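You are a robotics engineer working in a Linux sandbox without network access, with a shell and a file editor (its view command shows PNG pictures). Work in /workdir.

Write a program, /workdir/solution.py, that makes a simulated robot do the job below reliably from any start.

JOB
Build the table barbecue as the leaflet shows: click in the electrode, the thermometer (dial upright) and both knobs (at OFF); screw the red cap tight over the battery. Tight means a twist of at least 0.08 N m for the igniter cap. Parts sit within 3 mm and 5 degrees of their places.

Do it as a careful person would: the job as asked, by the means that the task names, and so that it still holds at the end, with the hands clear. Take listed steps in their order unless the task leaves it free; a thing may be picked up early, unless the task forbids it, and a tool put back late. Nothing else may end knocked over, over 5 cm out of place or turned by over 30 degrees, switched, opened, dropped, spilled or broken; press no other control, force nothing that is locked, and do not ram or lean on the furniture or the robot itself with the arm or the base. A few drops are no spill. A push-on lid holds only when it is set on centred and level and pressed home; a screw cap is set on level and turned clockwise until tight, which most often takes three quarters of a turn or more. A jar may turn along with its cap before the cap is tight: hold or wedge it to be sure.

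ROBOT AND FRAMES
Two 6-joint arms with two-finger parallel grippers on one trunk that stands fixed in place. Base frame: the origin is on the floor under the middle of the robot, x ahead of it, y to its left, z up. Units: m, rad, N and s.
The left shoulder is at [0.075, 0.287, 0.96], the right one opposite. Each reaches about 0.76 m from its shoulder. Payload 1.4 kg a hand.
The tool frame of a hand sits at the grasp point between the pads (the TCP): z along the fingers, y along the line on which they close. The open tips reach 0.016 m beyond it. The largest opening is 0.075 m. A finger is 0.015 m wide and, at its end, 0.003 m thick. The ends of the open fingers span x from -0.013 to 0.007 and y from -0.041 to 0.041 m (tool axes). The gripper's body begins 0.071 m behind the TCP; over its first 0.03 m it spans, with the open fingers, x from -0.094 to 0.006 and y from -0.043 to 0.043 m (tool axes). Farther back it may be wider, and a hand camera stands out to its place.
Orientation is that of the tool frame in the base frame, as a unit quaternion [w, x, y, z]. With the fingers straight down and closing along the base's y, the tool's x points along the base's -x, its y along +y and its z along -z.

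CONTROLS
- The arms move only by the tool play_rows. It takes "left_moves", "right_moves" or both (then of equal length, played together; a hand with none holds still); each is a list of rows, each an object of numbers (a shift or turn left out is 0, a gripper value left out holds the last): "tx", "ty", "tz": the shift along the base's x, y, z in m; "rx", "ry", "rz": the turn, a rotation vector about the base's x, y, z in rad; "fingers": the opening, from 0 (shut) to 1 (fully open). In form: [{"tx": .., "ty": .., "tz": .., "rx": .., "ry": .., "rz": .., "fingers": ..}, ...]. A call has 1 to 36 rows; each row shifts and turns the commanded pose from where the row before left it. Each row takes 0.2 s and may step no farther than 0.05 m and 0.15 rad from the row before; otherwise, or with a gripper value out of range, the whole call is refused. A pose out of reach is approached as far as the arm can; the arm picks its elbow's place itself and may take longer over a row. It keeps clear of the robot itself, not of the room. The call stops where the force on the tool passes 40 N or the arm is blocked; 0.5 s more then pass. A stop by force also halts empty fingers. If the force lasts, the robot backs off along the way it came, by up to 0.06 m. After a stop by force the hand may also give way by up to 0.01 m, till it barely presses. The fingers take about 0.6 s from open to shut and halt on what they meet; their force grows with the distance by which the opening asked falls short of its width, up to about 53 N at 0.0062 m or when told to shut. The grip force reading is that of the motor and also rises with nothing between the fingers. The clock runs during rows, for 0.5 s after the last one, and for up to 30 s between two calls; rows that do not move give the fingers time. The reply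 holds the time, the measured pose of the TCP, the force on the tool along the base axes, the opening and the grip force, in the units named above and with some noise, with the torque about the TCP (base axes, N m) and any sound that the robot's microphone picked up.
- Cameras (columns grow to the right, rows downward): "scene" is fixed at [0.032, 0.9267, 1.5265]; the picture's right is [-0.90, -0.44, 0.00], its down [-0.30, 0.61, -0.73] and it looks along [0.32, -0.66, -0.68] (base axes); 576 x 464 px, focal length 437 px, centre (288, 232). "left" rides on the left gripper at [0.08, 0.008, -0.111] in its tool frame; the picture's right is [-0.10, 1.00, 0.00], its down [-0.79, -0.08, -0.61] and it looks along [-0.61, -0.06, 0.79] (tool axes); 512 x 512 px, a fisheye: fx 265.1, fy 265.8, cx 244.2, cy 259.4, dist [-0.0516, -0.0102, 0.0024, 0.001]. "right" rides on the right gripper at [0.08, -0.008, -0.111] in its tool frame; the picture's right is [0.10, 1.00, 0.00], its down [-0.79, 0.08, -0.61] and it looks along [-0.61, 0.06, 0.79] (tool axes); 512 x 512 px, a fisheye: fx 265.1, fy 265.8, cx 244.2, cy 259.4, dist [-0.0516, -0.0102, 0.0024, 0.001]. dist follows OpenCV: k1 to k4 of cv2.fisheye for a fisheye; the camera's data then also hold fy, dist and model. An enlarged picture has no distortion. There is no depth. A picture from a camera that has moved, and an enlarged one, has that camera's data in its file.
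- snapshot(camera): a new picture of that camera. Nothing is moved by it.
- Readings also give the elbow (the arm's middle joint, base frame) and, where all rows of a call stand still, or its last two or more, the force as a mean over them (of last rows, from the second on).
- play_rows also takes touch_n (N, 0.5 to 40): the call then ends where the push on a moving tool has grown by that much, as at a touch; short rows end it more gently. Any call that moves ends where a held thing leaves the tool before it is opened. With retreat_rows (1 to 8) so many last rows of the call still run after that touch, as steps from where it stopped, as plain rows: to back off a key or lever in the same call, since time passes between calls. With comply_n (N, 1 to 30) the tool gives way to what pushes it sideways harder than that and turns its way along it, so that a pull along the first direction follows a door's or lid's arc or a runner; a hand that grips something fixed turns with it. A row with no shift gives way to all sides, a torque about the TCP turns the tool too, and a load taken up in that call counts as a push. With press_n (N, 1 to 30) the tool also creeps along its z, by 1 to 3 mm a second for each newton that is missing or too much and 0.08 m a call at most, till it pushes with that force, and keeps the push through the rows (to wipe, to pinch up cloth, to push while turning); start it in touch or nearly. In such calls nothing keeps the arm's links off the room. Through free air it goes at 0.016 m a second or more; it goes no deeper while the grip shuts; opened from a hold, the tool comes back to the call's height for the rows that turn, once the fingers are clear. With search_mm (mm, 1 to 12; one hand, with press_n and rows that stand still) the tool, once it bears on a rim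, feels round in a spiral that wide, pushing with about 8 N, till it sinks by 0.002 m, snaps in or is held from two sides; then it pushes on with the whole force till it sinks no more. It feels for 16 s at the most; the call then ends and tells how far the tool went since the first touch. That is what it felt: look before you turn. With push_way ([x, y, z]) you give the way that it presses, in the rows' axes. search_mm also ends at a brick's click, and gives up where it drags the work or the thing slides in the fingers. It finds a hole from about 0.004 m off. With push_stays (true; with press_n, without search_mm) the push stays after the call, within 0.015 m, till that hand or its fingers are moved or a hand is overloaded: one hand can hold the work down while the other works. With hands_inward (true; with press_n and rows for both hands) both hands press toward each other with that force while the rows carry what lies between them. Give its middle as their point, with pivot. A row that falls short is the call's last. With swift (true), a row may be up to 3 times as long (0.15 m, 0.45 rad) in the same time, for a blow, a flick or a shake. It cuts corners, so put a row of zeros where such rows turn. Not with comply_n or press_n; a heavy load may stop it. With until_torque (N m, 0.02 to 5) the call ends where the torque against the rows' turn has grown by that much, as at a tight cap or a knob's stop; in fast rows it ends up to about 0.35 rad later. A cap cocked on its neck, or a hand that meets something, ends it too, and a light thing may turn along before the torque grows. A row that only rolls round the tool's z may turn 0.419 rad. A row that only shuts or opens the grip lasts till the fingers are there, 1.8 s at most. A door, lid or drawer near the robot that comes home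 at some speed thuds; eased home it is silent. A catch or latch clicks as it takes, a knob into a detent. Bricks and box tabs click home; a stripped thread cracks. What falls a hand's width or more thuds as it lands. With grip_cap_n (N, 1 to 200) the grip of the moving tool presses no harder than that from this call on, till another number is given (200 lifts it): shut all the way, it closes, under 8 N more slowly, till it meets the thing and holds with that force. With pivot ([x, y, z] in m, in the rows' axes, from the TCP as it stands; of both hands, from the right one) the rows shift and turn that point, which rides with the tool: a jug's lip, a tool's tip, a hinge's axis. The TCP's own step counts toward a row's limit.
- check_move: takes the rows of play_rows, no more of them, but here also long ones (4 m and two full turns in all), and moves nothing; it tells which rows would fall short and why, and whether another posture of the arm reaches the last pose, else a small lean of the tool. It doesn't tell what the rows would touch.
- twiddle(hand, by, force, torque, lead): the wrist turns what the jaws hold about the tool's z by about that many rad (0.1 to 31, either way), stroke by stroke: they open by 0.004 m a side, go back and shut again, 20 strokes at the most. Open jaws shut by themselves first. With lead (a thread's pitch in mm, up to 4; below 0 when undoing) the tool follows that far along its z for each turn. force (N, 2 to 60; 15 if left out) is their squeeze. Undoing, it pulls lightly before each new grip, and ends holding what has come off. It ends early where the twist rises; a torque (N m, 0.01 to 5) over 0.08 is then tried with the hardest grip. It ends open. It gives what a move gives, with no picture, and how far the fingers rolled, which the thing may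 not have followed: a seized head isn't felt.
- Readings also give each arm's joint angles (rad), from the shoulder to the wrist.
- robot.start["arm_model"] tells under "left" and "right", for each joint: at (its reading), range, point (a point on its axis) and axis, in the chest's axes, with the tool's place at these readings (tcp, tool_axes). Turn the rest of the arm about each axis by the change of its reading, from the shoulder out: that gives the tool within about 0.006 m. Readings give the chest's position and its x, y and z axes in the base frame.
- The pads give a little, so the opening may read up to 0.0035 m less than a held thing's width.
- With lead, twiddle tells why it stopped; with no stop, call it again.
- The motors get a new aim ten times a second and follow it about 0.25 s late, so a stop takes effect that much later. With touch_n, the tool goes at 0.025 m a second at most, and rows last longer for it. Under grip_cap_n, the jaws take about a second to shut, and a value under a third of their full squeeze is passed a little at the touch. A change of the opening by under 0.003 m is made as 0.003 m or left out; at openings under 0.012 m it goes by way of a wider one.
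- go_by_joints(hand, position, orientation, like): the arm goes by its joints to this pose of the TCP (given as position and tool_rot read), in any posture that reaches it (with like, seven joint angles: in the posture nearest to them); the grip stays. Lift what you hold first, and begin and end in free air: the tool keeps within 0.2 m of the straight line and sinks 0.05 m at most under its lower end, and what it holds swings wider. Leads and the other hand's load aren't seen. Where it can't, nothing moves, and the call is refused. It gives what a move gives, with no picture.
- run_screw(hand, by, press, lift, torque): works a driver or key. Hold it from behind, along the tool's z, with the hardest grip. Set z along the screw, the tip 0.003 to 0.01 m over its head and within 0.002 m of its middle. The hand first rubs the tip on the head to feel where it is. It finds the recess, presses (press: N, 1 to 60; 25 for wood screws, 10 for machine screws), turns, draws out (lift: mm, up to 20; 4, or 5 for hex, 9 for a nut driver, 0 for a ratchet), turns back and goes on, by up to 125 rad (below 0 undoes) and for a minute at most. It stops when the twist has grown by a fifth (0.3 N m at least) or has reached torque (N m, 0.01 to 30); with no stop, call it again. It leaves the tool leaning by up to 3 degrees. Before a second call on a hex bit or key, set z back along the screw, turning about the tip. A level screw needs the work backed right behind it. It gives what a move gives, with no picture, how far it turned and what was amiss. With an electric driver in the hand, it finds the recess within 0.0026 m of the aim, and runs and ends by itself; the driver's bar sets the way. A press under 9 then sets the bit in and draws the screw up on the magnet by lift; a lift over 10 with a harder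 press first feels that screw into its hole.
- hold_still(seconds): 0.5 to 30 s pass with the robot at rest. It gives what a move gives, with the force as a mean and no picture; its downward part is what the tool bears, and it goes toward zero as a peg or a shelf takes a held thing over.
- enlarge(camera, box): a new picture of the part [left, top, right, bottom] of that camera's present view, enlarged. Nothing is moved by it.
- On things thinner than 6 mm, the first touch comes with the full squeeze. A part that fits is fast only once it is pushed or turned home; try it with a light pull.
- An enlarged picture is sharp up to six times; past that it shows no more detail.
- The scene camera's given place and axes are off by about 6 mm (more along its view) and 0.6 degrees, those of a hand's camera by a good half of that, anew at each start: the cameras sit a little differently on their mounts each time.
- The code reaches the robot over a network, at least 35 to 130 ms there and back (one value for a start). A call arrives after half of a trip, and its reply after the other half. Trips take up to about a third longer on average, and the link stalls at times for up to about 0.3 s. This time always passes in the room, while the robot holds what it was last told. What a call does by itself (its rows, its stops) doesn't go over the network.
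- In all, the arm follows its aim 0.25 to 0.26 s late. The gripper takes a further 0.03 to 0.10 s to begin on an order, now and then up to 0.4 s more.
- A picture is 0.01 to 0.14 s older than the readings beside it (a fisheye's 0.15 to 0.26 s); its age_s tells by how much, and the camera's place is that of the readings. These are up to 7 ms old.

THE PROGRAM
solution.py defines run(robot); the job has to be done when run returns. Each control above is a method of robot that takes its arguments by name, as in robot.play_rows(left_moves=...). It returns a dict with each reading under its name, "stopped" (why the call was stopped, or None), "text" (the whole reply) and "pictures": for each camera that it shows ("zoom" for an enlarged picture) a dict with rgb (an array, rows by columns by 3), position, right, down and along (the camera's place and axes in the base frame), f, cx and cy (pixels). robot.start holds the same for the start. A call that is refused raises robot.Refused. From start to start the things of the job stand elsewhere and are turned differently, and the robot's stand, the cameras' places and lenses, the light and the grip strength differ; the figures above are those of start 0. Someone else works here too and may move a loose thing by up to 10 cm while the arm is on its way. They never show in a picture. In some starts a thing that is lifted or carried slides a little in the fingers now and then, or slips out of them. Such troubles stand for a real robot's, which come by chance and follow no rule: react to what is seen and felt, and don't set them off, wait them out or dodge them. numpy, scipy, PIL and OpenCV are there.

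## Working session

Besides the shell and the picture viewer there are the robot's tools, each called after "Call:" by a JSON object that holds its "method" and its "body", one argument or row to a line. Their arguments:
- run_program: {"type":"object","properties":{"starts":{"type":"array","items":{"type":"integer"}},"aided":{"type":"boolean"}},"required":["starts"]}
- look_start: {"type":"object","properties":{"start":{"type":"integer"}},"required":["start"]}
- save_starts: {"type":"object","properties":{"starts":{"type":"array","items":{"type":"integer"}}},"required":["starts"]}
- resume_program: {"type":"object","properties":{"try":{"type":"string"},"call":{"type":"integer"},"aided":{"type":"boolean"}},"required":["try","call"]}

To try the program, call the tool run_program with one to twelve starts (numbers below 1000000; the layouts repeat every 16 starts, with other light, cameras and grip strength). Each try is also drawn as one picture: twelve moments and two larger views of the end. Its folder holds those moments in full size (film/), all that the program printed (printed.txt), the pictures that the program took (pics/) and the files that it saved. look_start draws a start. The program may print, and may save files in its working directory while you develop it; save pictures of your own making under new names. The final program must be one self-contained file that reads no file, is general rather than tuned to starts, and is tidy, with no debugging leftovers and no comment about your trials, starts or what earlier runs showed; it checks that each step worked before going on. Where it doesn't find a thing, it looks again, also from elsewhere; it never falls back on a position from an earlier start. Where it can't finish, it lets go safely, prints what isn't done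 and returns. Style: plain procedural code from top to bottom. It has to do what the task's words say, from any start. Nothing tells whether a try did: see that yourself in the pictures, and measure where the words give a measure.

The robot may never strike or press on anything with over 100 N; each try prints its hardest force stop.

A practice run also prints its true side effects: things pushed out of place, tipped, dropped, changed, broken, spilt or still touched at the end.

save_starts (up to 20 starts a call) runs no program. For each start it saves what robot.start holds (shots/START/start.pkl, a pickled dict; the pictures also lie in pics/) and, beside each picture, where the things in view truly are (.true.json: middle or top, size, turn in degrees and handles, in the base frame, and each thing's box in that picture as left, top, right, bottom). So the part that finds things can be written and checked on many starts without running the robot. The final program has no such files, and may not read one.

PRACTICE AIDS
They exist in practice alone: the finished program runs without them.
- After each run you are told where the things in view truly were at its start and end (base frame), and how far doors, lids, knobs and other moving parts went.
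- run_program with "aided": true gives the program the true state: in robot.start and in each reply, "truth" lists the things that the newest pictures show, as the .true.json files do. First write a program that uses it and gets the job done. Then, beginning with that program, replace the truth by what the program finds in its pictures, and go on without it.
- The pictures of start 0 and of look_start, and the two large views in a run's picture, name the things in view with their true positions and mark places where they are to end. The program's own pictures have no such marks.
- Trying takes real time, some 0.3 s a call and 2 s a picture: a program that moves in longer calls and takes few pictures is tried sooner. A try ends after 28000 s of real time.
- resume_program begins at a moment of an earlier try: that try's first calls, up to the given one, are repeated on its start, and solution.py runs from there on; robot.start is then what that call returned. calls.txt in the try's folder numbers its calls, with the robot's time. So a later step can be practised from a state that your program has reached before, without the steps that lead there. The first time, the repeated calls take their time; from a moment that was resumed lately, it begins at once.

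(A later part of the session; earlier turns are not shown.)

```bash
cd /workdir && cat src/a_base.py src/b_mesh.py src/d_fit.py
```

```text
"""Builds the table barbecue with two soft arms, guided by the hand cameras."""
import cv2
import numpy as np
from scipy.spatial.transform import Rotation

cv2.setNumThreads(1)
MM = 0.001
DEG = np.pi / 180
UP = np.array([0.0, 0.0, 1.0])

# ---------------------------------------------------------------- poses


def rot_x(a):
    c, s = np.cos(a), np.sin(a)
    return np.array([[1, 0, 0], [0, c, -s], [0, s, c]])


def rot_y(a):
    c, s = np.cos(a), np.sin(a)
    return np.array([[c, 0, s], [0, 1, 0], [-s, 0, c]])


def rot_z(a):
    c, s = np.cos(a), np.sin(a)
    return np.array([[c, -s, 0], [s, c, 0], [0, 0, 1]])


def rot(vector):
    return cv2.Rodrigues(np.asarray(vector, float))[0]


def rotvec(R):
    return Rotation.from_matrix(R).as_rotvec()


def pose(R=np.eye(3), p=(0, 0, 0)):
    T = np.eye(4)
    T[:3, :3] = R
    T[:3, 3] = p
    return T


def shift(x, y, z):
    return pose(p=(x, y, z))


def inverse(T):
    return pose(T[:3, :3].T, -T[:3, :3].T @ T[:3, 3])


def carry(T, points):
    return np.asarray(points) @ T[:3, :3].T + T[:3, 3]


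def nudge(T, step):
    """T shifted by step[:3] and turned by step[3:] about its origin, both in the outer axes."""
    return pose(rot(step[3:]) @ T[:3, :3], T[:3, 3] + step[:3])


def step_to(A, B):
    """The step for which nudge(A, step) is B."""
    return np.r_[B[:3, 3] - A[:3, 3], rotvec(B[:3, :3] @ A[:3, :3].T)]


def skew(v):
    return np.array([[0, -v[2], v[1]], [v[2], 0, -v[0]], [-v[1], v[0], 0]])


def norm(v):
    return np.linalg.norm(v, axis=-1)


def unit(v):
    return v / (norm(v)[..., None] + 1e-12)


def wrap(a):
    return (a + np.pi) % (2 * np.pi) - np.pi


def yaw_of(T):
    return np.arctan2(T[1, 0] - T[0, 1], T[0, 0] + T[1, 1])


# ---------------------------------------------------------------- meshes (given in mm)

PAINTS = {"table": (140, 142, 140), "green": (62, 104, 76), "grey": (125, 130, 135), "steel": (135, 133, 128),
          "brass": (150, 115, 35), "black": (35, 36, 38), "iron": (50, 50, 52), "white": (215, 215, 205),
          "red": (165, 45, 42), "blue": (30, 60, 125), "brown": (95, 82, 64), "wood": (110, 78, 60),
          "beech": (185, 140, 85), "hand": (58, 60, 64), "lime": (70, 150, 80)}
PAINT_NUMBER = {name: i for i, name in enumerate(PAINTS)}


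def tones(rgb):
    """Lightness and two tints on a log scale, so that steps do not depend on exposure or colour cast."""
    v = np.log(np.asarray(rgb, np.float32) + 14)
    r, g, b = v[..., 0], v[..., 1], v[..., 2]
    return np.stack([(r + g + b) / 3, 2 * (r - g), 2 * (b - (r + g) / 2)], -1)


PAINT_TONES = tones(list(PAINTS.values()))


def loft(rings, paint, closed=False):
    """Skin over anticlockwise outlines; paint names one colour, or one for each band."""
    rings = np.asarray(rings, float)
    count, k = rings.shape[:2]
    bands = count if closed else count - 1
    paints = [paint] * bands if isinstance(paint, str) else paint
    faces = [(i * k + j, i * k + (j + 1) % k, (i + 1) % count * k + (j + 1) % k, (i + 1) % count * k + j)
             for i in range(bands) for j in range(k)]
    colours = [paints[i] for i in range(bands) for _ in range(k)]
    if not closed:
        for j in range((k - 1) // 2):
            quad = (j, j + 1, k - 2 - j, k - 1 - j)
            faces += [quad[::-1], tuple((count - 1) * k + q for q in quad)]
            colours += [paints[0], paints[-1]]
    return rings.reshape(-1, 3), np.array(faces), [PAINT_NUMBER[c] for c in colours]


def lathe(profile, paint, x=0, y=0, closed=False, sides=24):
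    a = np.arange(sides) * 2 * np.pi / sides
    return loft([np.c_[x + r * np.cos(a), y + r * np.sin(a), np.full(sides, z)] for r, z in profile], paint, closed)


def outline(hx, hy, z, radius=0, x=0, y=0):
    """A rectangle with these half sizes, with round corners if it has a radius."""
    turns = np.linspace(0, np.pi / 2, 5) if radius else [0]
    return [(x + sx * (hx - radius) + radius * np.cos(a + k * np.pi / 2),
             y + sy * (hy - radius) + radius * np.sin(a + k * np.pi / 2), z)
            for k, (sx, sy) in enumerate([(1, 1), (-1, 1), (-1, -1), (1, -1)]) for a in turns]


def block(x, y, hx, hy, z0, z1, paint):
    return loft([outline(hx, hy, z0, 0, x, y), outline(hx, hy, z1, 0, x, y)], paint)


def prism(section, y0, y1, paint):
    """An anticlockwise (x, z) section drawn out along y."""
    return loft([[(x, y, z) for x, z in section] for y in (y1, y0)], paint)


def turned(piece, R, offset=(0, 0, 0)):
    return piece[0] @ R.T + offset, piece[1], piece[2]


def solid(pieces):
    """One mesh in metres, with its edges; an edge is marked where the surface folds or changes colour."""
    starts = np.cumsum([0] + [len(p[0]) for p in pieces])
    points = np.vstack([p[0] for p in pieces]) * MM
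    faces = np.vstack([p[1] + s for p, s in zip(pieces, starts)])
    paint = np.concatenate([p[2] for p in pieces])
    corners = points[faces]
    normals = unit(np.cross(corners[:, 2] - corners[:, 0], corners[:, 3] - corners[:, 1]))
    sides = {}
    for f, quad in enumerate(faces.tolist()):
        for a, b in zip(quad, quad[1:] + quad[:1]):
            if a != b:
                sides.setdefault((min(a, b), max(a, b)), []).append(f)
    edges = np.array([(a, b, f[0], f[-1]) for (a, b), f in sides.items()])
    f, g = edges[:, 2], edges[:, 3]
    marked = ((normals[f] * normals[g]).sum(1) < 0.85) | (paint[f] != paint[g])
    return dict(points=points, faces=faces, paint=paint, normals=normals, edges=edges, marked=marked)


# ---------------------------------------------------------------- fitting meshes to pictures


def project(lens, X):
    """Pixels of points that are given in the camera's axes."""
    if "dist" not in lens:
        return X[..., :2] / np.maximum(X[..., 2:], 1e-4) * lens["f"] + (lens["cx"], lens["cy"])
    r = np.hypot(X[..., 0], X[..., 1]) + 1e-12
    t = np.arctan2(r, X[..., 2])
    bent = t * np.polyval(list(lens["dist"])[::-1] + [1], t * t)
    return X[..., :2] * (bent / r)[..., None] * (lens["f"], lens["fy"]) + (lens["cx"], lens["cy"])


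def rays(lens, pixels):
    """Unit directions, in the camera's axes, of these pixels."""
    v = (np.asarray(pixels, float) - (lens["cx"], lens["cy"])) / (lens["f"], lens.get("fy", lens["f"]))
    if "dist" not in lens:
        return unit(np.concatenate([v, np.ones_like(v[..., :1])], -1))
    bent = norm(v) + 1e-12
    t = bent
    for _ in range(8):
        t = bent / np.polyval(list(lens["dist"])[::-1] + [1], np.minimum(t * t, 2))
    return np.concatenate([v * (np.sin(t) / bent)[..., None], np.cos(t)[..., None]], -1)


def in_picture(lens, pixels, border=4):
    height, width = lens["rgb"].shape[:2]
    inside = ((pixels > border) & (pixels < (width - border, height - border))).all(-1)
    if "dist" in lens:
        inside &= norm(pixels - (lens["cx"], lens["cy"])) < 1.0 * lens["f"] - border
    return inside


def sample(image, pixels):
    at = (pixels - 0.5).astype(np.float32)
    return cv2.remap(image, at[..., 0], at[..., 1], cv2.INTER_LINEAR, borderMode=cv2.BORDER_REPLICATE)


def first_hits(directions, bodies):
    """Distance, paint, normal and body number of what each ray meets first; bodies are (mesh, pose in the camera)."""
    count = len(directions)
    depth, paint, normal, body = np.full(count, 9.0), np.zeros(count, int), np.zeros((count, 3)), np.full(count, -1)
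    d = directions.astype(np.float32)
    for number, (mesh, T) in enumerate(bodies):
        points = carry(T, mesh["points"])
        middle = (points.max(0) + points.min(0)) / 2
        ratio = norm(points - middle).max() / norm(middle)
        near = np.flatnonzero(d @ unit(middle) > (np.sqrt(1 - ratio ** 2) if ratio < 1 else -1))
        if not len(near):
            continue
        normals = mesh["normals"] @ T[:3, :3].T
        corners = points[mesh["faces"]]
        offset = (normals * corners[:, 0]).sum(1)
        front = np.flatnonzero(offset < 0)
        corners = unit(corners[front])
        centre = unit(corners.sum(1))
        spread = (corners * centre[:, None]).sum(2).min(1)
        ray, face = np.nonzero(d[near] @ centre.T.astype(np.float32) > (spread - 1e-6).astype(np.float32))
        ray = near[ray]
        walls = np.cross(corners, np.roll(corners, -1, 1))
        inside = (np.einsum("ij,ikj->ik", directions[ray], walls[face]) <= 1e-12).all(1)
        ray, face = ray[inside], front[face[inside]]
        far = offset[face] / np.minimum((directions[ray] * normals[face]).sum(1), -1e-9)
        order = np.argsort(-far)
        order = order[far[order] < depth[ray[order]]]
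        ray, face = ray[order], face[order]
        depth[ray], paint[ray], normal[ray], body[ray] = far[order], mesh["paint"][face], normals[face], number
    return depth, paint, normal, body


def edge_points(lens, mesh, T, others, spacing):
    """Points on the visible edges of a mesh at pose T in the camera, with the step in tone expected across them."""
    X = carry(T, mesh["points"])
    facing = ((mesh["normals"] @ T[:3, :3].T) * X[mesh["faces"][:, 0]]).sum(1) < 0
    a, b, f, g = mesh["edges"].T
    edge = np.flatnonzero((facing[f] != facing[g]) | (mesh["marked"] & facing[f]))
    A, B = X[a[edge]], X[b[edge]]
    length = np.r_[0, np.cumsum(norm(unit(A) - unit(B)) * lens["f"])]
    at = np.arange(spacing / 2, length[-1], spacing)
    k = np.searchsorted(length, at) - 1
    share = (at - length[k]) / (length[k + 1] - length[k])
    P = A[k] + share[:, None] * (B[k] - A[k])
    pixel = project(lens, P)
    keep = in_picture(lens, pixel) & (P[:, 2] > 0.01)
    k, share, P, pixel = k[keep], share[keep], P[keep], pixel[keep]
    along = unit(project(lens, P + 1e-4 * unit(B[k] - A[k])) - pixel)
    across = along[:, ::-1] * (-1, 1)
    directions = np.vstack([unit(P), rays(lens, pixel - 1.2 * across), rays(lens, pixel + 1.2 * across)])
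    depth, paint, normal, body = (np.split(v, 3) for v in first_hits(directions, [(mesh, T)] + others))
    far = norm(P)
    seen = depth[0] > far - 0.6 * MM
    for side in (1, 2):
        seen &= (body[side] <= 0) | (depth[side] > far - 3 * MM)
    seen &= (paint[1] != paint[2]) | ((normal[1] * normal[2]).sum(1) < 0.9) | (abs(depth[1] - depth[2]) > 3 * MM)
    step = PAINT_TONES[paint[2]] - PAINT_TONES[paint[1]]
    step[:, 0] = np.sign(step[:, 0]) * np.maximum(abs(step[:, 0]) - 0.45, 0)
    return dict(P=P[seen], pixel=pixel[seen], across=across[seen], step=step[seen], edge=edge[k][seen],
                share=share[seen])


def picture_tones(lens):
    if "tones" not in lens:
        lens["tones"] = tones(cv2.GaussianBlur(lens["rgb"].astype(np.float32), (0, 0), 0.7))
    return lens["tones"]


def nearby_edges(lens, points, reach, most=5):
    """Offsets (px) and strengths (0 to 1) of the picture's best edges across each point."""
    offsets = np.arange(-reach - 1.5, reach + 2)
    across = points["across"][:, None]
    line = points["pixel"][:, None] + offsets[None, :, None] * across
    profile = sum(sample(picture_tones(lens), line + k * across[..., ::-1] * (1, -1)) for k in (-2, 0, 2)) / 3
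    slope = np.diff(profile, axis=1)
    size = norm(points["step"])
    signed = np.maximum((slope * unit(points["step"])[:, None]).sum(2), 0)
    answer = np.where(size[:, None] > 0.3, signed, norm(slope))
    left, mid, right = answer[:, :-2], answer[:, 1:-1], answer[:, 2:]
    peak = (mid > left) & (mid >= right) & in_picture(lens, line[:, 1:-2], 2)
    place = np.arange(-reach, reach + 1) + 0.5 * (right - left) / np.maximum(2 * mid - left - right, 1e-6)
    faint = (0.016 + 0.045 * np.minimum(size, 1))[:, None]
    strength = peak * mid ** 2 / (mid ** 2 + faint ** 2) * (0.6 + 0.4 * mid / (mid.max(1, keepdims=True) + 1e-9))
    best = np.argsort(-strength, 1)[:, :most]
    return np.take_along_axis(place, best, 1), np.take_along_axis(strength, best, 1)


def pixel_motion(lens, points, C, origin):
    """How each point moves across its edge (px) for a step of the body about origin; C is the camera's pose."""
    P = points["P"]
    pull = np.stack([((project(lens, P + 1e-5 * e) - points["pixel"]) * points["across"]).sum(1)
                     for e in np.eye(3)], 1) / 1e-5 @ C[:3, :3].T
    return np.hstack([pull, np.cross(carry(C, P) - origin, pull)])


def coarse_search(J, place, strength, blur):
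    """The shift, in units of the prior, at which most points meet an edge: a narrowing random search."""
    pick = np.random.default_rng(0)
    if len(J) > 260:
        some = pick.choice(len(J), 260, replace=False)
        J, place, strength = J[some], place[some], strength[some]
    span = int(abs(place[strength > 0]).max(initial=1)) + 4
    grid = np.arange(-span, span + 0.5, 0.5)
    mean, root, best = np.zeros(J.shape[1]), np.eye(J.shape[1]), np.zeros(J.shape[1])
    for _ in range(7):
        width = max(blur, 0.2 * np.median(norm(J @ root)))
        table = (strength[..., None] * np.exp(-0.5 * ((grid - place[..., None]) / width) ** 2)).max(1)
        tries = np.vstack([best, mean + pick.standard_normal((500, len(mean))) @ root.T])
        cell = np.clip(np.rint((tries @ J.T + span) * 2), 0, len(grid) - 1).astype(int)
        score = table[np.arange(len(J)), cell].mean(1) - 0.004 * (tries ** 2).sum(1)
        elite = tries[np.argsort(-score)[:30]]
        best, mean = elite[0], elite.mean(0)
        root = np.linalg.cholesky(1.3 * np.cov(elite.T).reshape(len(mean), -1) + 0.08 * root @ root.T)
    return best


def fit(views, mesh, T, spread, others=(), rounds=3, search=True):
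    """Fits a mesh to pictures. views are (lens, camera pose), others (mesh, pose), all in one frame.

    The columns of spread are the steps of T that are as likely as one standard deviation. The result holds the pose,
    the information that the pictures gave about it, the share of edge points that found an edge and their number."""
    start, z = T, np.zeros(spread.shape[1])
    result = dict(T=T, info=np.zeros((6, 6)), pull=np.zeros(6), score=0.0, count=0, z=z)
    for turn in range(rounds):
        wide = search and turn < max(1, rounds - 2)
        J, place, strength = [], [], []
        for lens, C in views:
            back = inverse(C)
            size = norm(np.ptp(mesh["points"], axis=0)) / norm((back @ T)[:3, 3]) * lens["f"]
            points = edge_points(lens, mesh, back @ T, [(m, back @ S) for m, S in others],
                                 np.clip(size / (25 if wide else 50), 2, 9))
            if len(points["P"]) < 6:
                continue
            J.append(pixel_motion(lens, points, C, T[:3, 3]))
            doubt = np.percentile(norm(J[-1] @ spread), 80) * (2.6 if turn == 0 else 1)
            found = nearby_edges(lens, points, int(np.clip(doubt, 5, 60)) if wide else 5)
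            place.append(found[0])
            strength.append(found[1])
        if not J:
            return dict(result, score=0.0, count=0)
        J, place, strength = np.vstack(J), np.vstack(place), np.vstack(strength)
        A = J @ spread
        weight = min(1.0, 120 / len(J)) / 0.7 ** 2
        if wide:
            shrink = 0.4 ** turn
            dz = coarse_search(A * shrink, place, strength, 1.2) * shrink
        else:
            dz = np.zeros_like(z)
        for width in (2.0, 1.5, 1.2, 1.0, 1.0, 1.0):
            miss = place - (A @ dz)[:, None]
            match = strength * np.exp(-0.5 * (miss / width) ** 2)
            best = match.argmax(1)[:, None]
            w, aim = np.take_along_axis(match, best, 1)[:, 0], np.take_along_axis(place, best, 1)[:, 0]
            dz = np.linalg.solve(A.T * w @ A * weight + np.eye(len(z)), A.T @ (w * aim) * weight - z)
        z = z + dz
        T = nudge(start, spread @ z)
        result = dict(T=T, info=J.T * w @ J * weight, pull=J.T @ (w * (aim - A @ dz)) * weight,
                      score=w.mean(), count=len(w), z=z)
    return result
```

```bash
cd /workdir && cat src/e_arm.py src/f_world.py dev/core.py dev/models.py dev/k0.py
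```

```text
# ---------------------------------------------------------------- the arms

HANDS = ("left", "right")
SIDE = {"left": -1.0, "right": 1.0}
JOINT_LOW = np.array([-2.583, -1.536, 0.035, -1.536, 0.035, -2.059])
JOINT_HIGH = np.array([3.019, 2.059, 3.054, 1.536, 3.107, 2.059])
SHOULDER, UPPER_ARM, FOREARM, WRIST = 0.02, 0.264, np.array([-0.06, 0, 0.245]), 0.074
WRIST_TO_TCP = np.array([0.044, 0, 0.1663])


def other(hand):
    return HANDS[hand == "left"]


def arm_base(hand):
    return np.array([0.06, -0.3 * SIDE[hand], 0.96])


def arm_chain(hand, q):
    """A point on each joint's axis, the axes and the tool's pose."""
    s = SIDE[hand]
    R1 = rot_z(s * q[0])
    R4 = R1 @ rot_y(q[1] + q[2] + q[3])
    R5 = R4 @ rot_x(s * q[4])
    R = R5 @ rot_y(q[5]) @ [[1, 0, 0], [0, 0, s], [0, -s, 0]]
    points = np.cumsum([arm_base(hand), R1[:, 0] * SHOULDER, (R1 @ rot_y(q[1]))[:, 2] * UPPER_ARM,
                        R1 @ rot_y(q[1] + q[2]) @ FOREARM, R4[:, 2] * WRIST, np.zeros(3)], 0)
    axes = np.array([s * UP, R1[:, 1], R1[:, 1], R1[:, 1], s * R4[:, 0], R5[:, 1]])
    return points, axes, pose(R, points[5] + R @ WRIST_TO_TCP)


def forward(hand, q):
    return arm_chain(hand, q)[2]


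def joints_for(hand, T):
    """Joint angles (elbow up) for one tool pose or a stack of them; NaN where the arm is too short."""
    s = SIDE[hand]
    R = T[..., :3, :3]
    w = T[..., :3, 3] - R @ WRIST_TO_TCP - arm_base(hand)
    swing = np.arctan2(w[..., 1], w[..., 0])
    c, n = np.cos(swing)[..., None], np.sin(swing)[..., None]
    outward, sideways = c * R[..., 0, :] + n * R[..., 1, :], c * R[..., 1, :] - n * R[..., 0, :]
    q5 = np.arccos(np.clip(s * sideways[..., 2], -1, 1))
    q6 = np.arctan2(sideways[..., 0] * s, -sideways[..., 1] * s) * s
    pitch = np.arctan2(outward[..., 2], R[..., 2, 2]) % (2 * np.pi)
    r = np.hypot(w[..., 0], w[..., 1]) - SHOULDER - WRIST * np.sin(pitch)
    u = w[..., 2] - WRIST * np.cos(pitch)
    fore = norm(FOREARM)
    cosine = (r * r + u * u - UPPER_ARM ** 2 - fore ** 2) / (2 * UPPER_ARM * fore)
    bend = np.arccos(np.where(abs(cosine) < 1, cosine, np.nan))
    q2 = np.arctan2(r, u) - np.arctan2(fore * np.sin(bend), UPPER_ARM + fore * np.cos(bend))
    q3 = bend + np.arctan2(-FOREARM[0], FOREARM[2])
    return np.stack([s * swing, q2, q3, pitch - q2 - q3, q5, q6], -1)


def joint_room(q):
    """How far (rad) a posture is from the nearest joint stop and from a straight elbow."""
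    room = np.minimum(np.minimum(q - JOINT_LOW, JOINT_HIGH - q).min(-1), (q[..., 2] - 0.5) / 2)
    return np.where(np.isnan(room), -1, room)


def pointing(yaw, pitch=0.0):
    """The tool's axes with the fingers down and the camera at the back of this heading, tipped ahead by pitch."""
    return rot_z(yaw) @ rot_y(-pitch) @ np.diag([-1.0, 1.0, -1.0])


# ---------------------------------------------------------------- what is believed: one Kalman filter over all frames
#
# Every node has a parent, a pose T in it and six places in the filter. An arm has fifteen: the zero error of each
# joint, the sag of three of them under the arm's weight, and the present play in each.

NODES = {}
ARMS = {}
BELIEF = {"cov": np.zeros((0, 0))}
PLAY = np.array([0.07, 0.1, 0.12, 0.15, 0.15, 0.2]) * DEG


def new_places(sigmas):
    old = len(BELIEF["cov"])
    BELIEF["cov"] = np.pad(BELIEF["cov"], (0, len(sigmas)))
    BELIEF["cov"][old:, old:] = np.diag(np.square(sigmas))
    return np.arange(old, old + len(sigmas))


def doubt(across, height, tilt, turn):
    """The spread of a pose, from mm and degrees."""
    return np.diag([across * MM, across * MM, height * MM, tilt * DEG, tilt * DEG, turn * DEG])


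def set_node(name, parent, T, spread, **facts):
    """Enters a node, or gives it a new pose that owes nothing to its past."""
    node = NODES.setdefault(name, {})
    if "places" not in node:
        node["places"] = new_places(np.zeros(6))
    node.update(parent=parent, T=T, **facts)
    places = node["places"]
    BELIEF["cov"][places] = 0
    BELIEF["cov"][:, places] = 0
    loosen(name, spread)


def loosen(name, spread):
    places = NODES[name]["places"]
    BELIEF["cov"][np.ix_(places, places)] += spread @ spread.T


def note_readings(reply):
    for hand in HANDS:
        if hand + "_position" not in reply:
            continue
        arm = ARMS[hand]
        w, x, y, z = reply[hand + "_tool_rot"]
        q = np.delete(reply[hand + "_joint angles"], 2)
        moved = abs(q - arm.get("q", q))
        kept = np.exp(-moved.max() / 0.25 - moved / 0.08)
        play = arm["places"][9:]
        arm["errors"][9:] *= kept
        BELIEF["cov"][play] *= kept[:, None]
        BELIEF["cov"][:, play] *= kept
        BELIEF["cov"][play, play] += PLAY ** 2 * (1 - kept ** 2)
        arm.update(q=q, read=pose(Rotation.from_quat([x, y, z, w]).as_matrix(), reply[hand + "_position"]),
                   gap=reply[hand + "_finger_gap"], force=np.array(reply[hand + "_force"]),
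                   torque=np.array(reply[hand + "_wrist_torque"]), squeeze=reply[hand + "_gripper_force"])


def joint_errors(hand, q):
    """True less read joint angles at this posture, and their dependence on the arm's places in the filter."""
    points, axes, T = arm_chain(hand, q)
    weights = np.array([points[2], points[3], carry(T, [-0.04, 0, -0.13])])
    levers = np.cross(weights[None] - points[1:4, None], -UP) @ axes[1]
    sag = (levers * np.triu(np.ones((3, 3)))) @ [12, 10, 10] - [5, 4, 0]
    share = np.hstack([np.eye(6), np.eye(6)[:, 1:4] * sag, np.eye(6)])
    return share @ ARMS[hand]["errors"], share


def lever(offset):
    """Carries a step over to a point that lies this far off."""
    L = np.eye(6)
    L[:3, 3:] = -skew(offset)
    return L


def both(R):
    return np.kron(np.eye(2), R)


def trace(name):
    """A node's pose in the base frame, and how it steps with each place of the filter."""
    J = np.zeros((6, len(BELIEF["cov"])))
    if name is None:
        return np.eye(4), J
    if name in ARMS:
        arm = ARMS[name]
        error, share = joint_errors(name, arm["q"])
        points, axes, T = arm_chain(name, arm["q"] + error)
        J[:, arm["places"]] = np.vstack([np.cross(axes, T[:3, 3] - points).T, axes.T]) @ share
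        return T @ inverse(forward(name, arm["q"])) @ arm["read"], J
    node = NODES[name]
    P, J = trace(node["parent"])
    T = P @ node["T"]
    J = lever(T[:3, 3] - P[:3, 3]) @ J
    J[:, node["places"]] += both(P[:3, :3])
    return T, J


def where(name):
    return trace(name)[0]


def relative(name, base):
    """The pose of a node in the base frame, and how it steps against another node."""
    (T, J), (B, K) = trace(name), trace(base)
    return T, J - lever(T[:3, 3] - B[:3, 3]) @ K


def reparent(name, parent):
    node = NODES[name]
    T, H = relative(name, parent)
    back = inverse(where(parent))
    A = np.eye(len(BELIEF["cov"]))
    A[node["places"]] = both(back[:3, :3]) @ H
    BELIEF["cov"] = A @ BELIEF["cov"] @ A.T
    node.update(parent=parent, T=back @ T)


def root_of(cov):
    values, vectors = np.linalg.eigh(cov + np.eye(6) * 1e-12)
    return vectors * np.sqrt(np.maximum(values, 1e-12))


def absorb(H, step, info):
    """Takes in a relative pose that has been found to be off by step, with this much information."""
    P = BELIEF["cov"]
    S = H @ P @ H.T + np.eye(6) * 1e-12
    change = P @ H.T @ np.linalg.solve(S, step)
    P = P - P @ H.T @ info @ np.linalg.inv(np.eye(6) + S @ info) @ H @ P
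    BELIEF["cov"] = (P + P.T) / 2
    for node in NODES.values():
        node["T"] = nudge(node["T"], change[node["places"]])
    for arm in ARMS.values():
        arm["errors"] += change[arm["places"]]


def camera_pose(lens):
    axes = np.array([lens["right"], lens["down"], lens["along"]]).T
    return pose(Rotation.from_matrix(axes).as_matrix(), lens["position"])


def begin_belief(start):
    NODES.clear()
    BELIEF["cov"] = np.zeros((0, 0))
    for hand in HANDS:
        ARMS[hand] = dict(errors=np.zeros(15), places=new_places(np.r_[[2 * DEG] * 6, [0.1 * DEG] * 3, PLAY]))
    note_readings(start)
    for hand in HANDS:
        lens = start["pictures"][hand]
        mount = inverse(ARMS[hand]["read"]) @ camera_pose(lens)
        ARMS[hand].update(mount=mount, lens=lens)
        set_node(hand + " camera", hand, mount, doubt(3.5, 3.5, 0.35, 0.35))
    set_node("table", None, shift(0, 0, 0.74), doubt(0, 3, 0, 0))


import os
os.environ['OPENBLAS_NUM_THREADS']='1'
import glob,pickle,time,sys,json
for _f in sorted(glob.glob('/workdir/src/[a-y]_*.py')): exec(compile(open(_f).read(),_f,'exec'))
np.set_printoptions(precision=4,suppress=True,linewidth=170)
def cpose(p): return pose(Rotation.from_matrix(np.array([p['right'],p['down'],p['along']]).T).as_matrix(),p['position'])
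def draw(lens,bodies,sc=1.5,others=(),col=(255,0,255),crop=None,sp=3):
    im=cv2.resize(lens['rgb'],None,fx=sc,fy=sc,interpolation=cv2.INTER_CUBIC)
    for i,(m,T) in enumerate(bodies):
        e=edge_points(lens,m,T,[b for j,b in enumerate(bodies) if j!=i]+list(others),sp)
        for u in e['pixel']:
            x,y=(u*sc).astype(int);im[y,x]=col
            if sc>1.4: im[y-1:y+1,x-1:x+1]=col
    return im
def sheet(ims,cols,out='/workdir/v/a.png',labels=None):
    h=max(i.shape[0] for i in ims);w=max(i.shape[1] for i in ims);M=np.zeros((h*((len(ims)+cols-1)//cols),w*cols,3),np.uint8)
    for k,i in enumerate(ims):
        i=np.ascontiguousarray(i)
        if labels: cv2.putText(i,str(labels[k]),(3,14),0,.45,(255,255,0))
        M[k//cols*h:k//cols*h+i.shape[0],k%cols*w:k%cols*w+i.shape[1]]=i
    cv2.imwrite(out,M[...,::-1])
def refine(build,p,groups,fixed=(),iters=8,scan=3.0,prior=2.0,pose_sd=(0.004,0.02),verbose=True,sp=4):
    """groups: dicts with views [(lens,C)], T, others; refines shape p and each T"""
    p=dict(p);keys=[k for k in p if k not in fixed];K=len(keys)
    for it in range(iters):
        M={}
        for arg in {v[2:] for g in groups for v in g['views']}:
            m=build(p,*arg);M[arg]=m,np.stack([(build({**p,k:p[k]+0.01},*arg)['points']-m['points'])/0.01 for k in keys],-1)
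        data=[]
        for g in groups:
            Js,Jp,pl,st=[],[],[],[]
            for lens,C,*arg in g['views']:
                m,dV=M[tuple(arg)]
                B=inverse(C);e=edge_points(lens,m,B@g['T'],[(a,B@S) for a,S in g.get('others',[])],sp)
                if len(e['P'])<5: continue
                J=pixel_motion(lens,e,C,g['T'][:3,3]);a,b=m['edges'][e['edge'],:2].T;s=e['share'][:,None,None]
                Js.append(np.einsum('ij,ijk->ik',J[:,:3]@g['T'][:3,:3],dV[a]*(1-s)+dV[b]*s));Jp.append(J)
                f=nearby_edges(lens,e,int(np.clip(np.median(norm(J[:,:3]))*scan*MM+3,6,40)),8);pl.append(f[0]);st.append(f[1])
            data.append([np.vstack(x) for x in (Js,Jp,pl,st)])
        Js=np.vstack([d[0] for d in data]);pl=np.vstack([d[2] for d in data]);st=np.vstack([d[3] for d in data])
        dp=np.zeros(K);cur=np.zeros(len(Js))
        if it<iters-2:
            for k in np.random.permutation(K):
                i=np.flatnonzero(abs(Js[:,k])>0.05)
                if len(i)<10: continue
                ts=np.linspace(-scan,scan,25)
                sc=[(st[i]*np.exp(-.5*((pl[i]-(cur[i]+Js[i,k]*t)[:,None])/1.2)**2)).max(1).mean()-0.002*t*t for t in ts]
                dp[k]=ts[np.argmax(sc)];cur+=Js[:,k]*dp[k]
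        dx=[np.zeros(6) for g in groups];W=np.diag(1/np.repeat(pose_sd,3)**2)
        for wd in (1.8,1.4,1.1,1,1):
            H=np.eye(K)/prior**2*10;r=np.zeros(K);back=[];tot=[]
            for (A,B,pl,st),x,g in zip(data,dx,groups):
                mt=st*np.exp(-.5*((pl-(A@dp+B@x)[:,None])/wd)**2);j=mt.argmax(1);w=mt[np.arange(len(j)),j];aim=pl[np.arange(len(j)),j];tot.append(w.mean())
                Hb=np.linalg.inv(B.T*w@B+g.get('W',W));AB=A.T*w@B;rb=B.T@(w*aim)
                H+=A.T*w@A-AB@Hb@AB.T;r+=A.T@(w*aim)-AB@Hb@rb;back.append((Hb,AB,rb))
            dp=np.linalg.solve(H,r);dx=[Hb@(rb-AB.T@dp) for Hb,AB,rb in back]
        for k,d in zip(keys,dp): p[k]=round(float(p[k]+d),2)
        for g,x,t in zip(groups,dx,tot): g['T']=nudge(g['T'],x);g['score']=t
        if verbose: print(it,round(np.mean(tot),3),round(min(tot),2),round(abs(dp).max(),2),end=' | ')
    print();print('dict('+','.join(f'{k}={v:g}' for k,v in p.items())+')')
    return p

def rpose(r,h): return pose(Rotation.from_quat(r[h+'_tool_rot'],scalar_first=True).as_matrix(),r[h+'_position'])
def camspread(C,T,dp=0.005,dr=0.03): return np.block([[np.eye(3)*dp,-skew(T[:3,3]-C[:3,3])*dr],[np.zeros((3,3)),np.eye(3)*dr]])
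FB=dict(fl=30.5,lx=120,ly=75,lz=97.6,ux=126,uy=81,tx=127.2,ty=82.2,tz=118,ox=130,oy=85,cz=115,gz=108,gx=136,gy=91,gb=104,bx=130,by=85,b0=28,bx0=125,by0=80,rr=10,
 px=125,py0=-152,py1=-91,pz=95,pb=46,kx=80,ky=-122,kz=109.3,kr=3,hr=10.6,hi=7.6,hz=100,
 sx=80,sy0=-58,sy1=58,sz=41.2,shx=11,shy=8.5,fr=3.5,fz=52,qr=2.3,qz=51,ex=-52,ey=0,ez=40,er=6,ep=49,
 ry=72,rh=3,rz=69,rx=118,rt=3,t0=29,t1=51,t2=109,th=3,tt=80,
 cx=32,cy0=-54,cy1=54,cl=15,ct=2.5,cz2=39)
def firebox(p):
    g=type('o',(),p);r=g.rr
    P=[loft([outline(g.bx0,g.by0,g.b0,r),outline(g.bx,g.by,g.gb,r+2),outline(g.gx,g.gy,g.gb,r+g.gx-g.ox),outline(g.gx,g.gy,g.gz,r+g.gx-g.ox),outline(g.ox,g.oy,g.gz,r),outline(g.ox,g.oy,g.cz,r),
      outline(g.tx,g.ty,g.tz,r+g.tx-g.ox),outline(g.ux,g.uy,g.tz,r+g.ux-g.ox),outline(g.ux,g.uy,g.lz,r+g.ux-g.ox),outline(g.lx,g.ly,g.lz,1),outline(g.lx,g.ly,g.fl,1)],['green']*7+['grey']*3)]
    P.append(block(0,(g.py0+g.py1)/2,g.px,(g.py1-g.py0)/2,g.pb,g.pz,'green'))
    P.append(lathe([(g.hr,g.pz),(g.hr,g.hz),(g.hi,g.hz),(g.hi,g.pz)],'black',0,g.ky,sides=16))
    P.append(lathe([(g.er,g.fl),(g.er,g.ez)],'steel',g.ex,g.ey,sides=16))
    P.append(lathe([(1.6,g.ez),(1.6,g.ep-2),(0.9,g.ep)],'brass',g.ex,g.ey,sides=8))
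    for s in (-1,1):
        P.append(lathe([(g.kr,g.pz),(g.kr,g.kz-2.5),(g.kr-1.2,g.kz)],'brass',s*g.kx,g.ky,sides=12))
        for y in (g.sy0,g.sy1): P.append(block(s*g.sx,y,g.shx,g.shy,g.fl,g.sz,'grey'))
        P.append(lathe([(g.fr,g.sz),(g.fr,g.fz-3),(g.fr-1.2,g.fz)],'brass',s*g.sx,g.sy0,sides=12))
        P.append(lathe([(g.qr,g.sz),(g.qr,g.qz-2.5),(g.qr-1.2,g.qz)],'steel',s*g.sx,g.sy1,sides=8))
        P.append(block(0,s*g.ry,g.rx,g.rh,g.rz-g.rt,g.rz,'steel'))
        for t in (g.t0,g.t1,g.t2):
            for e in (-1,1): P.append(prism([(e*t+x,z) for x,z in [(0,g.tt),(-g.th,g.tt-4),(-g.th,g.rz),(g.th,g.rz),(g.th,g.tt-4)]],s*g.ry-g.rh,s*g.ry+g.rh,'steel'))
        for y,e in ((g.cy0,-1),(g.cy1,1)):
            P.append(block(s*(g.cx-g.cl/2),y-e*g.ct/2,g.cl/2,g.ct/2,g.fl,g.cz2,'steel'))
            P.append(block(s*(g.cx-g.ct/2),y-e*g.cl/2,g.ct/2,g.cl/2,g.fl,g.cz2,'steel'))
    return solid(P)
FZ=[16,14,0,-12,-25,-40,-55,-66]
FI=dict(a0=4.5,a1=6.5,a2=6.5,a3=6,b0=-3,b1=-5.5,b2=-16,b3=-26,b4=-36,b5=-50,b6=-70,b7=-94,o0=2.2,o1=3,o2=5.5,o3=7.5,o4=12.5,o5=18.6,o6=24.4,o7=24.4,i0=0,i1=0.9,i2=3.9,zb=-66,dx=0,dz=0)
def fingers(p,gap):
    R=[]
    for k,z in enumerate(FZ):
        a=p['a0'] if k==0 else np.interp(z,[-70,0,14],[p['a3'],p['a2'],p['a1']]);i=np.interp(z,[-70,-12,16],[p['i2'],p['i1'],p['i0']])+gap/2;o=p[f'o{k}']+gap/2;b=p[f'b{k}']
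        if k==7: z=p['zb']
        R.append([(a,o,z),(b,o,z),(b,i,z),(a,i,z)])
    R=np.array(R)[::-1]
    return solid([loft(R,'hand'),loft(R[:,::-1]*(1,-1,1),'hand')])
import numpy as np, cv2, time, pickle
from scipy.spatial.transform import Rotation as Ro
SIDE={'left':-1.0,'right':1.0}
QLO=np.array([-2.58309,-1.53589,0.03491,-1.53589,0.03491,-2.05949]);QHI=np.array([3.01942,2.05949,3.05433,1.53589,3.10669,2.05949])
def rx(a): c,s=np.cos(a),np.sin(a); return np.array([[1,0,0],[0,c,-s],[0,s,c]])
def ry(a): c,s=np.cos(a),np.sin(a); return np.array([[c,0,s],[0,1,0],[-s,0,c]])
def rz(a): c,s=np.cos(a),np.sin(a); return np.array([[c,-s,0],[s,c,0],[0,0,1]])
def pose(R=np.eye(3),p=(0,0,0)):
    T=np.eye(4);T[:3,:3]=R;T[:3,3]=p;return T
def inv(T): return pose(T[:3,:3].T,-T[:3,:3].T@T[:3,3])
def rv(R): return Ro.from_matrix(R).as_rotvec()
def rm(v): return Ro.from_rotvec(v).as_matrix()
TCP=np.array([0.044,0,0.1663])
def fk(h,q):
    s=SIDE[h];R1=rz(s*q[0]);phi=q[1]+q[2]+q[3]
    w=np.array([0.02,0,0])+ry(q[1])@[0,0,0.264]+ry(q[1]+q[2])@[-0.06,0,0.245]+ry(phi)@[0,0,0.074]
    R=R1@ry(phi)@rx(s*q[4])@ry(q[5])@np.array([[1,0,0],[0,0,s],[0,-s,0]])
    return pose(R,np.array([0.06,-0.3*s,0.96])+R1@w+R@TCP)
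def wrap(a): return (a+np.pi)%(2*np.pi)-np.pi
def ik(h,T):
    s=SIDE[h];R=T[:3,:3];w=T[:3,3]-R@TCP-[0.06,-0.3*s,0.96]
    a=np.arctan2(w[1],w[0]);M=rz(-a)@R;z=M[:,2]
    q5=np.arccos(np.clip(s*z[1],-1,1));phi=np.arctan2(z[0],z[2])%(2*np.pi)
    N=(ry(phi)@rx(s*q5)).T@M;q6=np.arctan2(-N[2,0],N[0,0])
    r=np.hypot(w[0],w[1])-0.02-0.074*np.sin(phi);u=w[2]-0.074*np.cos(phi)
    l1,l2,b=0.264,np.hypot(0.06,0.245),np.arctan2(0.06,0.245)
    c=(r*r+u*u-l1*l1-l2*l2)/(2*l1*l2)
    if abs(c)>1: return None
    e=np.arccos(c);q2=np.arctan2(r,u)-np.arctan2(l2*np.sin(e),l1+l2*c);q3=e+b
    return np.array([s*a,q2,q3,phi-q2-q3,q5,q6])
def margin(q): return -1 if q is None else min((q-QLO).min(),(QHI-q).min())
def down(yaw=0,lean=(0,0)):
    # lean: horizontal direction (scaled by angle) the fingers point toward
    return rm([lean[1],-lean[0],0])@rz(yaw)@np.diag([-1.,1,-1])
def rpose(r,h): return pose(Ro.from_quat(r[h+'_tool_rot'],scalar_first=True).as_matrix(),r[h+'_position'])
def rq(r,h): return np.delete(np.array(r[h+'_joint angles']),2)
def cpose(p): return pose(Ro.from_matrix(np.array([p['right'],p['down'],p['along']]).T).as_matrix(),p['position'])
def rows(Ts):
    out=[]
    for A,B in zip(Ts[:-1],Ts[1:]):
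        d=B[:3,3]-A[:3,3];w=rv(B[:3,:3]@A[:3,:3].T);n=int(max(np.linalg.norm(d)/0.045,np.linalg.norm(w)/0.14))+1
        out+=[dict(zip(('tx','ty','tz','rx','ry','rz'),map(float,np.r_[d,w]/n))) for _ in range(n)]
    return out
class Bot:
    def __init__(s,robot): s.rb=robot;s.r=robot.start;s.log=[]
    def play(s,h,rw,**k):
        for i in range(0,len(rw),36): s.r=s.rb.play_rows(**{h+'_moves':rw[i:i+36]},**k)
        if s.r['stopped']: print('STOP',s.r['stopped'])
        return s.r
    def T(s,h): return rpose(s.r,h)
    def goj(s,h,T):
        q0=rq(s.r,h);q1=ik(h,T);assert margin(q1)>0,q1
        n=int(max(np.abs(q1-q0).max()/0.1,1))+1
        s.play(h,rows([fk(h,q0+(q1-q0)*t) for t in np.linspace(0,1,n+1)]))
    def go(s,h,T,**k): return s.play(h,rows([s.T(h),T]),**k)
    def snap(s,h,box=None):
        r=s.rb.snapshot(camera=h) if box is None else s.rb.enlarge(camera=h,box=[int(b) for b in box])
        p=list(r['pictures'].values())[0]
        s.log.append(dict(h=h,box=box,pic=p,r={k:v for k,v in s.r.items() if k!='pictures'},truth=r.get('truth')));return p
    def save(s): pickle.dump(s.log,open('log.pkl','wb'))
CAM={'left':pose(Ro.from_matrix(np.array([[-.0968,.9953,0],[-.786,-.077,-.613],[-.61,-.06,.79]]).T).as_matrix(),[.08,.008,-.111]),
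     'right':pose(Ro.from_matrix(np.array([[.0968,.9953,0],[-.786,.077,-.613],[-.61,.06,.79]]).T).as_matrix(),[.08,-.008,-.111])}
def view(h,pt,dist,yaw,lean,ang=0.25):
    R=down(yaw,lean);d=R@np.array([-np.sin(ang),0,np.cos(ang)])
    return pose(R,np.array(pt)-dist*d-R@CAM[h][:3,3])
def proj(p,P):
    C=cpose(p);X=(np.atleast_2d(P)-C[:3,3])@C[:3,:3]
    if 'dist' not in p: return X[:,:2]/X[:,2:]*p['f']+[p['cx'],p['cy']]
    r=np.hypot(X[:,0],X[:,1])+1e-12;t=np.arctan2(r,X[:,2]);k=p['dist'];d=t*(1+t*t*(k[0]+t*t*(k[1]+t*t*(k[2]+t*t*k[3]))))
    return X[:,:2]*(d/r)[:,None]*[p['f'],p['fy']]+[p['cx'],p['cy']]
```

```bash
cd /workdir && cat dev/t5.py dev/t3.py dev/t4.py dev/show.py; cat solution.py; ls runs v; cat shots/0/pics/*scene.true.json | head -c 3000
```

```text
exec(open('/workdir/dev/core.py').read())
for h in HANDS:
    q=np.array([.3,.4,1.3,1.1,1.2,.7]);print(joints_for(h,forward(h,q)),joint_errors.__name__)
exec(open('/workdir/dev/core.py').read());exec(open('/workdir/dev/models.py').read())
L=pickle.load(open('runs/009_start12/log.pkl','rb'));G=[]
for i in (0,3,6):
    C=cpose(L[i]['pic']);T=rpose(L[i]['r'],'left');m=fingers(FI,75)
    r=fit([(L[i]['pic'],C)],m,T,camspread(C,T,.01,.04),rounds=5);print(r['score'],r['z'])
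    V=[(L[j]['pic'],cpose(L[j]['pic'])) for j in (i+1,i+2)]
    r=fit(V,m,r['T'],np.diag([.003]*3+[.01]*3),rounds=5);print(r['score'])
    G.append(dict(views=[v+(75,) for v in V],T=r['T']))
for h,o in (('right',0),('left',2)):
    V=[(L[j]['pic'],inverse(rpose(L[j]['r'],h))@cpose(L[j]['pic']),round(L[j]['r'][h+'_finger_gap']*1000,1)) for k in range(5) for j in (9+4*k+o,10+4*k+o)]
    print([v[2] for v in V])
    r=fit([V[0][:2]],fingers(FI,V[0][2]),np.eye(4),camspread(V[0][1],np.eye(4),.003,.006),rounds=4);print(r['score'],r['z'],r['T'][:3,3])
    G.append(dict(views=V,T=r['T'],W=np.diag([1e6]*3+[1e6]*3)))
p=refine(fingers,FI,G,fixed=('i0','a3','a0','a1','a2','b0','o0','o1','dx','dz'),iters=10,scan=1.5,prior=2)
print([g['T'][:3,3] for g in G[3:]],[rotvec(g['T'][:3,:3])/DEG for g in G[3:]])
sheet([draw(v[0],[(fingers(p,v[2]),inverse(v[1])@g['T'])],1.0,sp=4) for g,k in ((G[0],0),(G[1],0),(G[2],0),(G[3],1),(G[4],5),(G[4],0)) for v in [g['views'][k]]],3)

o={'left':[],'right':[]}
for st in range(16):
    d=pickle.load(open(f'shots/{st}/start.pkl','rb'))
    for h in o:
        pic=d['pictures'][h];C=inverse(rpose(d,h))@cpose(pic)
        r=fit([(pic,C)],fingers(p,75),np.eye(4),camspread(C,np.eye(4),.003,.006),[(solid([block(-44,0,50,45,-140,-66,'hand')]),np.eye(4))],rounds=5);o[h].append(np.r_[r['T'][:3,3]*1000,rotvec(r['T'][:3,:3])/DEG,r['score'],C[:3,3]*1000])
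for h in o: print(h,np.mean(o[h],0).round(2),np.std(o[h],0).round(2))
exec(open('/workdir/dev/core.py').read())
import k0
from scipy.optimize import least_squares
p,G=pickle.load(open('dev/fb.pkl','rb'))
def chain(h,q):
    s=k0.SIDE[h];R1=rot_z(s*q[0]);o=np.array([0.06,-0.3*s,0.96]);phi=q[1]+q[2]+q[3]
    p2=o+R1@[0.02,0,0];p3=p2+R1@rot_y(q[1])@[0,0,0.264];p4=p3+R1@rot_y(q[1]+q[2])@[-0.06,0,0.245];p5=p4+R1@rot_y(phi)@[0,0,0.074]
    y=R1[:,1];x5=R1@rot_y(phi)@[s,0,0];z6=R1@rot_y(phi)@rot_x(s*q[4])@[0,1,0]
    return np.array([o,p2,p3,p4,p5,p5]),np.array([[0,0,s],y,y,y,x5,z6])
def torque(h,q):
    P,A=chain(h,q);T=k0.fk(h,q);ms=[(1.4,(P[1]+P[2])/2,1),(1.0,(P[2]+P[3])/2,2),(0.45,(P[3]+P[4])/2,3),(0.4,P[4],4),(0.7,carry(T,[-0.04,0,-0.1]),5)]
    return np.array([sum(np.cross(c-P[j],[0,0,-9.81*m])@A[j] for m,c,k in ms if k>=j) for j in range(6)])
if __name__=='__main__':
 for run,yaw,c in (('008_start12',-95,(.416,.261)),('008_start14',-178,(.479,.257))):
  L=pickle.load(open(f'runs/{run}/log.pkl','rb'));F0=pose(rot_z(yaw*DEG),[*c,0.74])@shift(0,0.0305,0)
  for h in ('left','right'):
    D=[(k0.rq(L[i]['r'],h),cpose(L[i]['pic']),T) for (r,i),T,s in G if r==run and L[i]['h']==h and s>0.58]
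    tq=[torque(h,q) for q,_,_ in D]
    for mode in (0,1):
      def res(x):
        F=nudge(F0,np.r_[x[12:15],0,0,x[15]]);o=[]
        for (q,C,T),t in zip(D,tq):
            Ct=k0.fk(h,q+x[:6]+mode*x[16:22]*t)@inverse(k0.fk(h,q))@C@nudge(np.eye(4),x[6:12])
            o+=list(step_to(Ct,F@inverse(T)@C)/np.repeat([1e-3,0.2*DEG],3))
        return np.r_[o,x[:6]/0.05,x[6:9]/0.004,x[9:12]/0.007,x[12:15]/0.0003,x[15]/0.005,x[16:22]/0.02]
      s=least_squares(res,np.zeros(22));r=s.fun[:6*len(D)].reshape(-1,6)*np.repeat([1,.2],3)
      print(run,h,len(D),'off',(s.x[:6]/DEG).round(1),'k',(s.x[16:]/DEG).round(2),'mount',(s.x[6:9]*1e3).round(1),(s.x[9:12]/DEG).round(1),'rms',r.std(0).round(2))
    if h=='left':
      # residual in joint space
      out=[]
      for (q,C,T),rr,t in zip(D,r,tq):
        P,A=chain(h,q);J=np.vstack([np.cross(A,C[:3,3]-P).T,A.T]);out.append(np.r_[np.linalg.solve(J,rr*np.repeat([1e-3,DEG],3))/DEG,t[1:],q[5]])
      if run.endswith('12'): print(np.array(out).round(2))
import sys,pickle,numpy as np
from PIL import Image,ImageDraw
# show.py run cols scale idx...
L=pickle.load(open(sys.argv[1]+'/log.pkl','rb'));cols=int(sys.argv[2]);sc=float(sys.argv[3]);idx=[int(a) for a in sys.argv[4:]]
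w=int(512*sc);M=Image.new('RGB',(w*cols,w*((len(idx)+cols-1)//cols)))
for k,i in enumerate(idx):
    im=Image.fromarray(L[i]['pic']['rgb']).resize((w,w),Image.LANCZOS);ImageDraw.Draw(im).text((2,2),str(i),fill=(255,255,0));M.paste(im,((k%cols)*w,(k//cols)*w))
M.save('/workdir/v/a.png')
import sys; sys.path.insert(0,'/workdir/dev')
from k0 import *
def run(robot):
    b=Bot(robot)
    b.goj('left',pose(down(0),[0.27,0.3,0.98]))
    TL=pose(down(0),[0.33,0.06,0.96])
    b.goj('right',pose(down(0),[0.25,-0.3,0.98]))
    for yaw in (0,-1.5,0.8):
        b.goj('left',pose(down(yaw),[0.33,0.08,0.96]))
        if yaw==0:
            T=view('right',[0.35,0.08,1.0],0.3,np.pi/2,(0,1.25),0.3);print(ik('right',T))
            b.goj('right',T)
        b.play('left',[{}]*3);p=b.snap('right');u=proj(p,b.T('left')[:3,3]+[0,0,0.04])[0];b.snap('right',[u[0]-70,u[1]-70,u[0]+70,u[1]+70])
        u=proj(p,b.T('left')[:3,3]+[0,0,0.0])[0];b.snap('right',[u[0]-35,u[1]-35,u[0]+35,u[1]+35])
    for f in (1,0.6,0.3,0.1,0):
        b.play('right',[{'fingers':f}]+[{}]*3);b.snap('right');b.snap('right',[144,160,344,360])
        b.play('left',[{'fingers':f}]+[{}]*3);b.snap('left');b.snap('left',[144,160,344,360])
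    b.save()
runs:
002_start0
003_start4
004_start0
005_start1
005_start14
005_start4
006_start12
007_start0
007_start7
008_start12
008_start14
009_start12

v:
a.png
all.png
b.png
{"time_s": 0.0, "things": [{"name": "barbecue firebox", "centre": [0.48, 0.206, 0.799], "size": [0.272, 0.243, 0.118], "yaw": -94.0, "tilt": 0, "foot_top_z": [0.74, 0.858], "box": [180, 162, 319, 278]}, {"name": "foil grease cup", "centre": [0.301, 0.087, 0.751], "size": [0.056, 0.099, 0.022], "yaw": 5.0, "tilt": 0, "foot_top_z": [0.74, 0.762], "box": [320, 209, 350, 242]}, {"name": "burner tube", "centre": [0.53, -0.197, 0.751], "size": [0.02, 0.132, 0.023], "yaw": -92.0, "tilt": 0, "foot_top_z": [0.74, 0.763], "box": [283, 145, 320, 161]}, {"name": "burner tube", "centre": [0.567, -0.254, 0.751], "size": [0.02, 0.132, 0.023], "yaw": 107.0, "tilt": 0, "foot_top_z": [0.74, 0.763], "box": [279, 137, 318, 147]}, {"name": "flame tent", "centre": [0.5, 0.009, 0.751], "size": [0.05, 0.148, 0.022], "yaw": -85.0, "tilt": 0, "foot_top_z": [0.74, 0.762]}, {"name": "flame tent", "centre": [0.536, -0.068, 0.751], "size": [0.05, 0.148, 0.022], "yaw": -87.0, "tilt": 0, "foot_top_z": [0.74, 0.762], "box": [259, 163, 307, 185]}, {"name": "flame tent", "centre": [0.54, -0.139, 0.751], "size": [0.05, 0.148, 0.022], "yaw": -90.0, "tilt": 0, "foot_top_z": [0.74, 0.762], "box": [267, 151, 315, 173]}, {"name": "half grate", "centre": [0.363, 0.603, 0.747], "size": [0.124, 0.159, 0.013], "yaw": -91.0, "tilt": 0, "foot_top_z": [0.74, 0.753], "handles": [[0.363, 0.603, 0.748]], "box": [153, 336, 258, 427]}, {"name": "half grate", "centre": [0.363, 0.453, 0.747], "size": [0.124, 0.159, 0.013], "yaw": -90.0, "tilt": 0, "foot_top_z": [0.74, 0.753], "handles": [[0.363, 0.453, 0.748]], "box": [198, 286, 291, 359]}, {"name":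 "igniter battery", "centre": [0.724, -0.151, 0.765], "size": [0.014, 0.014, 0.05], "yaw": -59.0, "tilt": 0, "foot_top_z": [0.74, 0.79], "box": [240, 134, 245, 149]}, {"name": "barbecue hood", "centre": [0.61, 0.551, 0.793], "size": [0.269, 0.179, 0.106], "yaw": -173.0, "tilt": 0, "foot_top_z": [0.74, 0.846], "handles": [[0.612, 0.539, 0.837]], "box": [47, 263, 198, 365]}, {"name": "spark electrode", "centre": [0.283, -0.042, 0.746], "size": [0.012, 0.012, 0.029], "yaw": 0.0, "tilt": 90, "foot_top_z": [0.74, 0.752], "box": [353, 198, 363, 204]}, {"name": "burner knob", "centre": [0.296, -0.149, 0.752], "size": [0.036, 0.034, 0.024], "yaw": 119.0, "tilt": 0, "foot_top_z": [0.74, 0.764], "box": [359, 172, 371, 185]}, {"name": "burner knob", "centre": [0.34, -0.254, 0.752], "size": [0.036, 0.034, 0.024], "yaw": -6.0, "tilt": 0, "foot_top_z": [0.74, 0.764], "box": [357, 152, 368, 163]}, {"name": "igniter cap", "centre": [0.275, -0.263, 0.752], "size": [0.03, 0.03, 0.024], "yaw": 27.0, "tilt": 0, "foot_top_z": [0.74, 0.764], "box": [378, 156, 388, 166]}, {"name": "hood thermometer", "centre": [0.361, -0.165, 0.76], "size": [0.04, 0.04, 0.036], "yaw": -97.0, "tilt": 90, "foot_top_z": [0.732, 0.787], "box": [342, 162, 355, 176]}]}
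```

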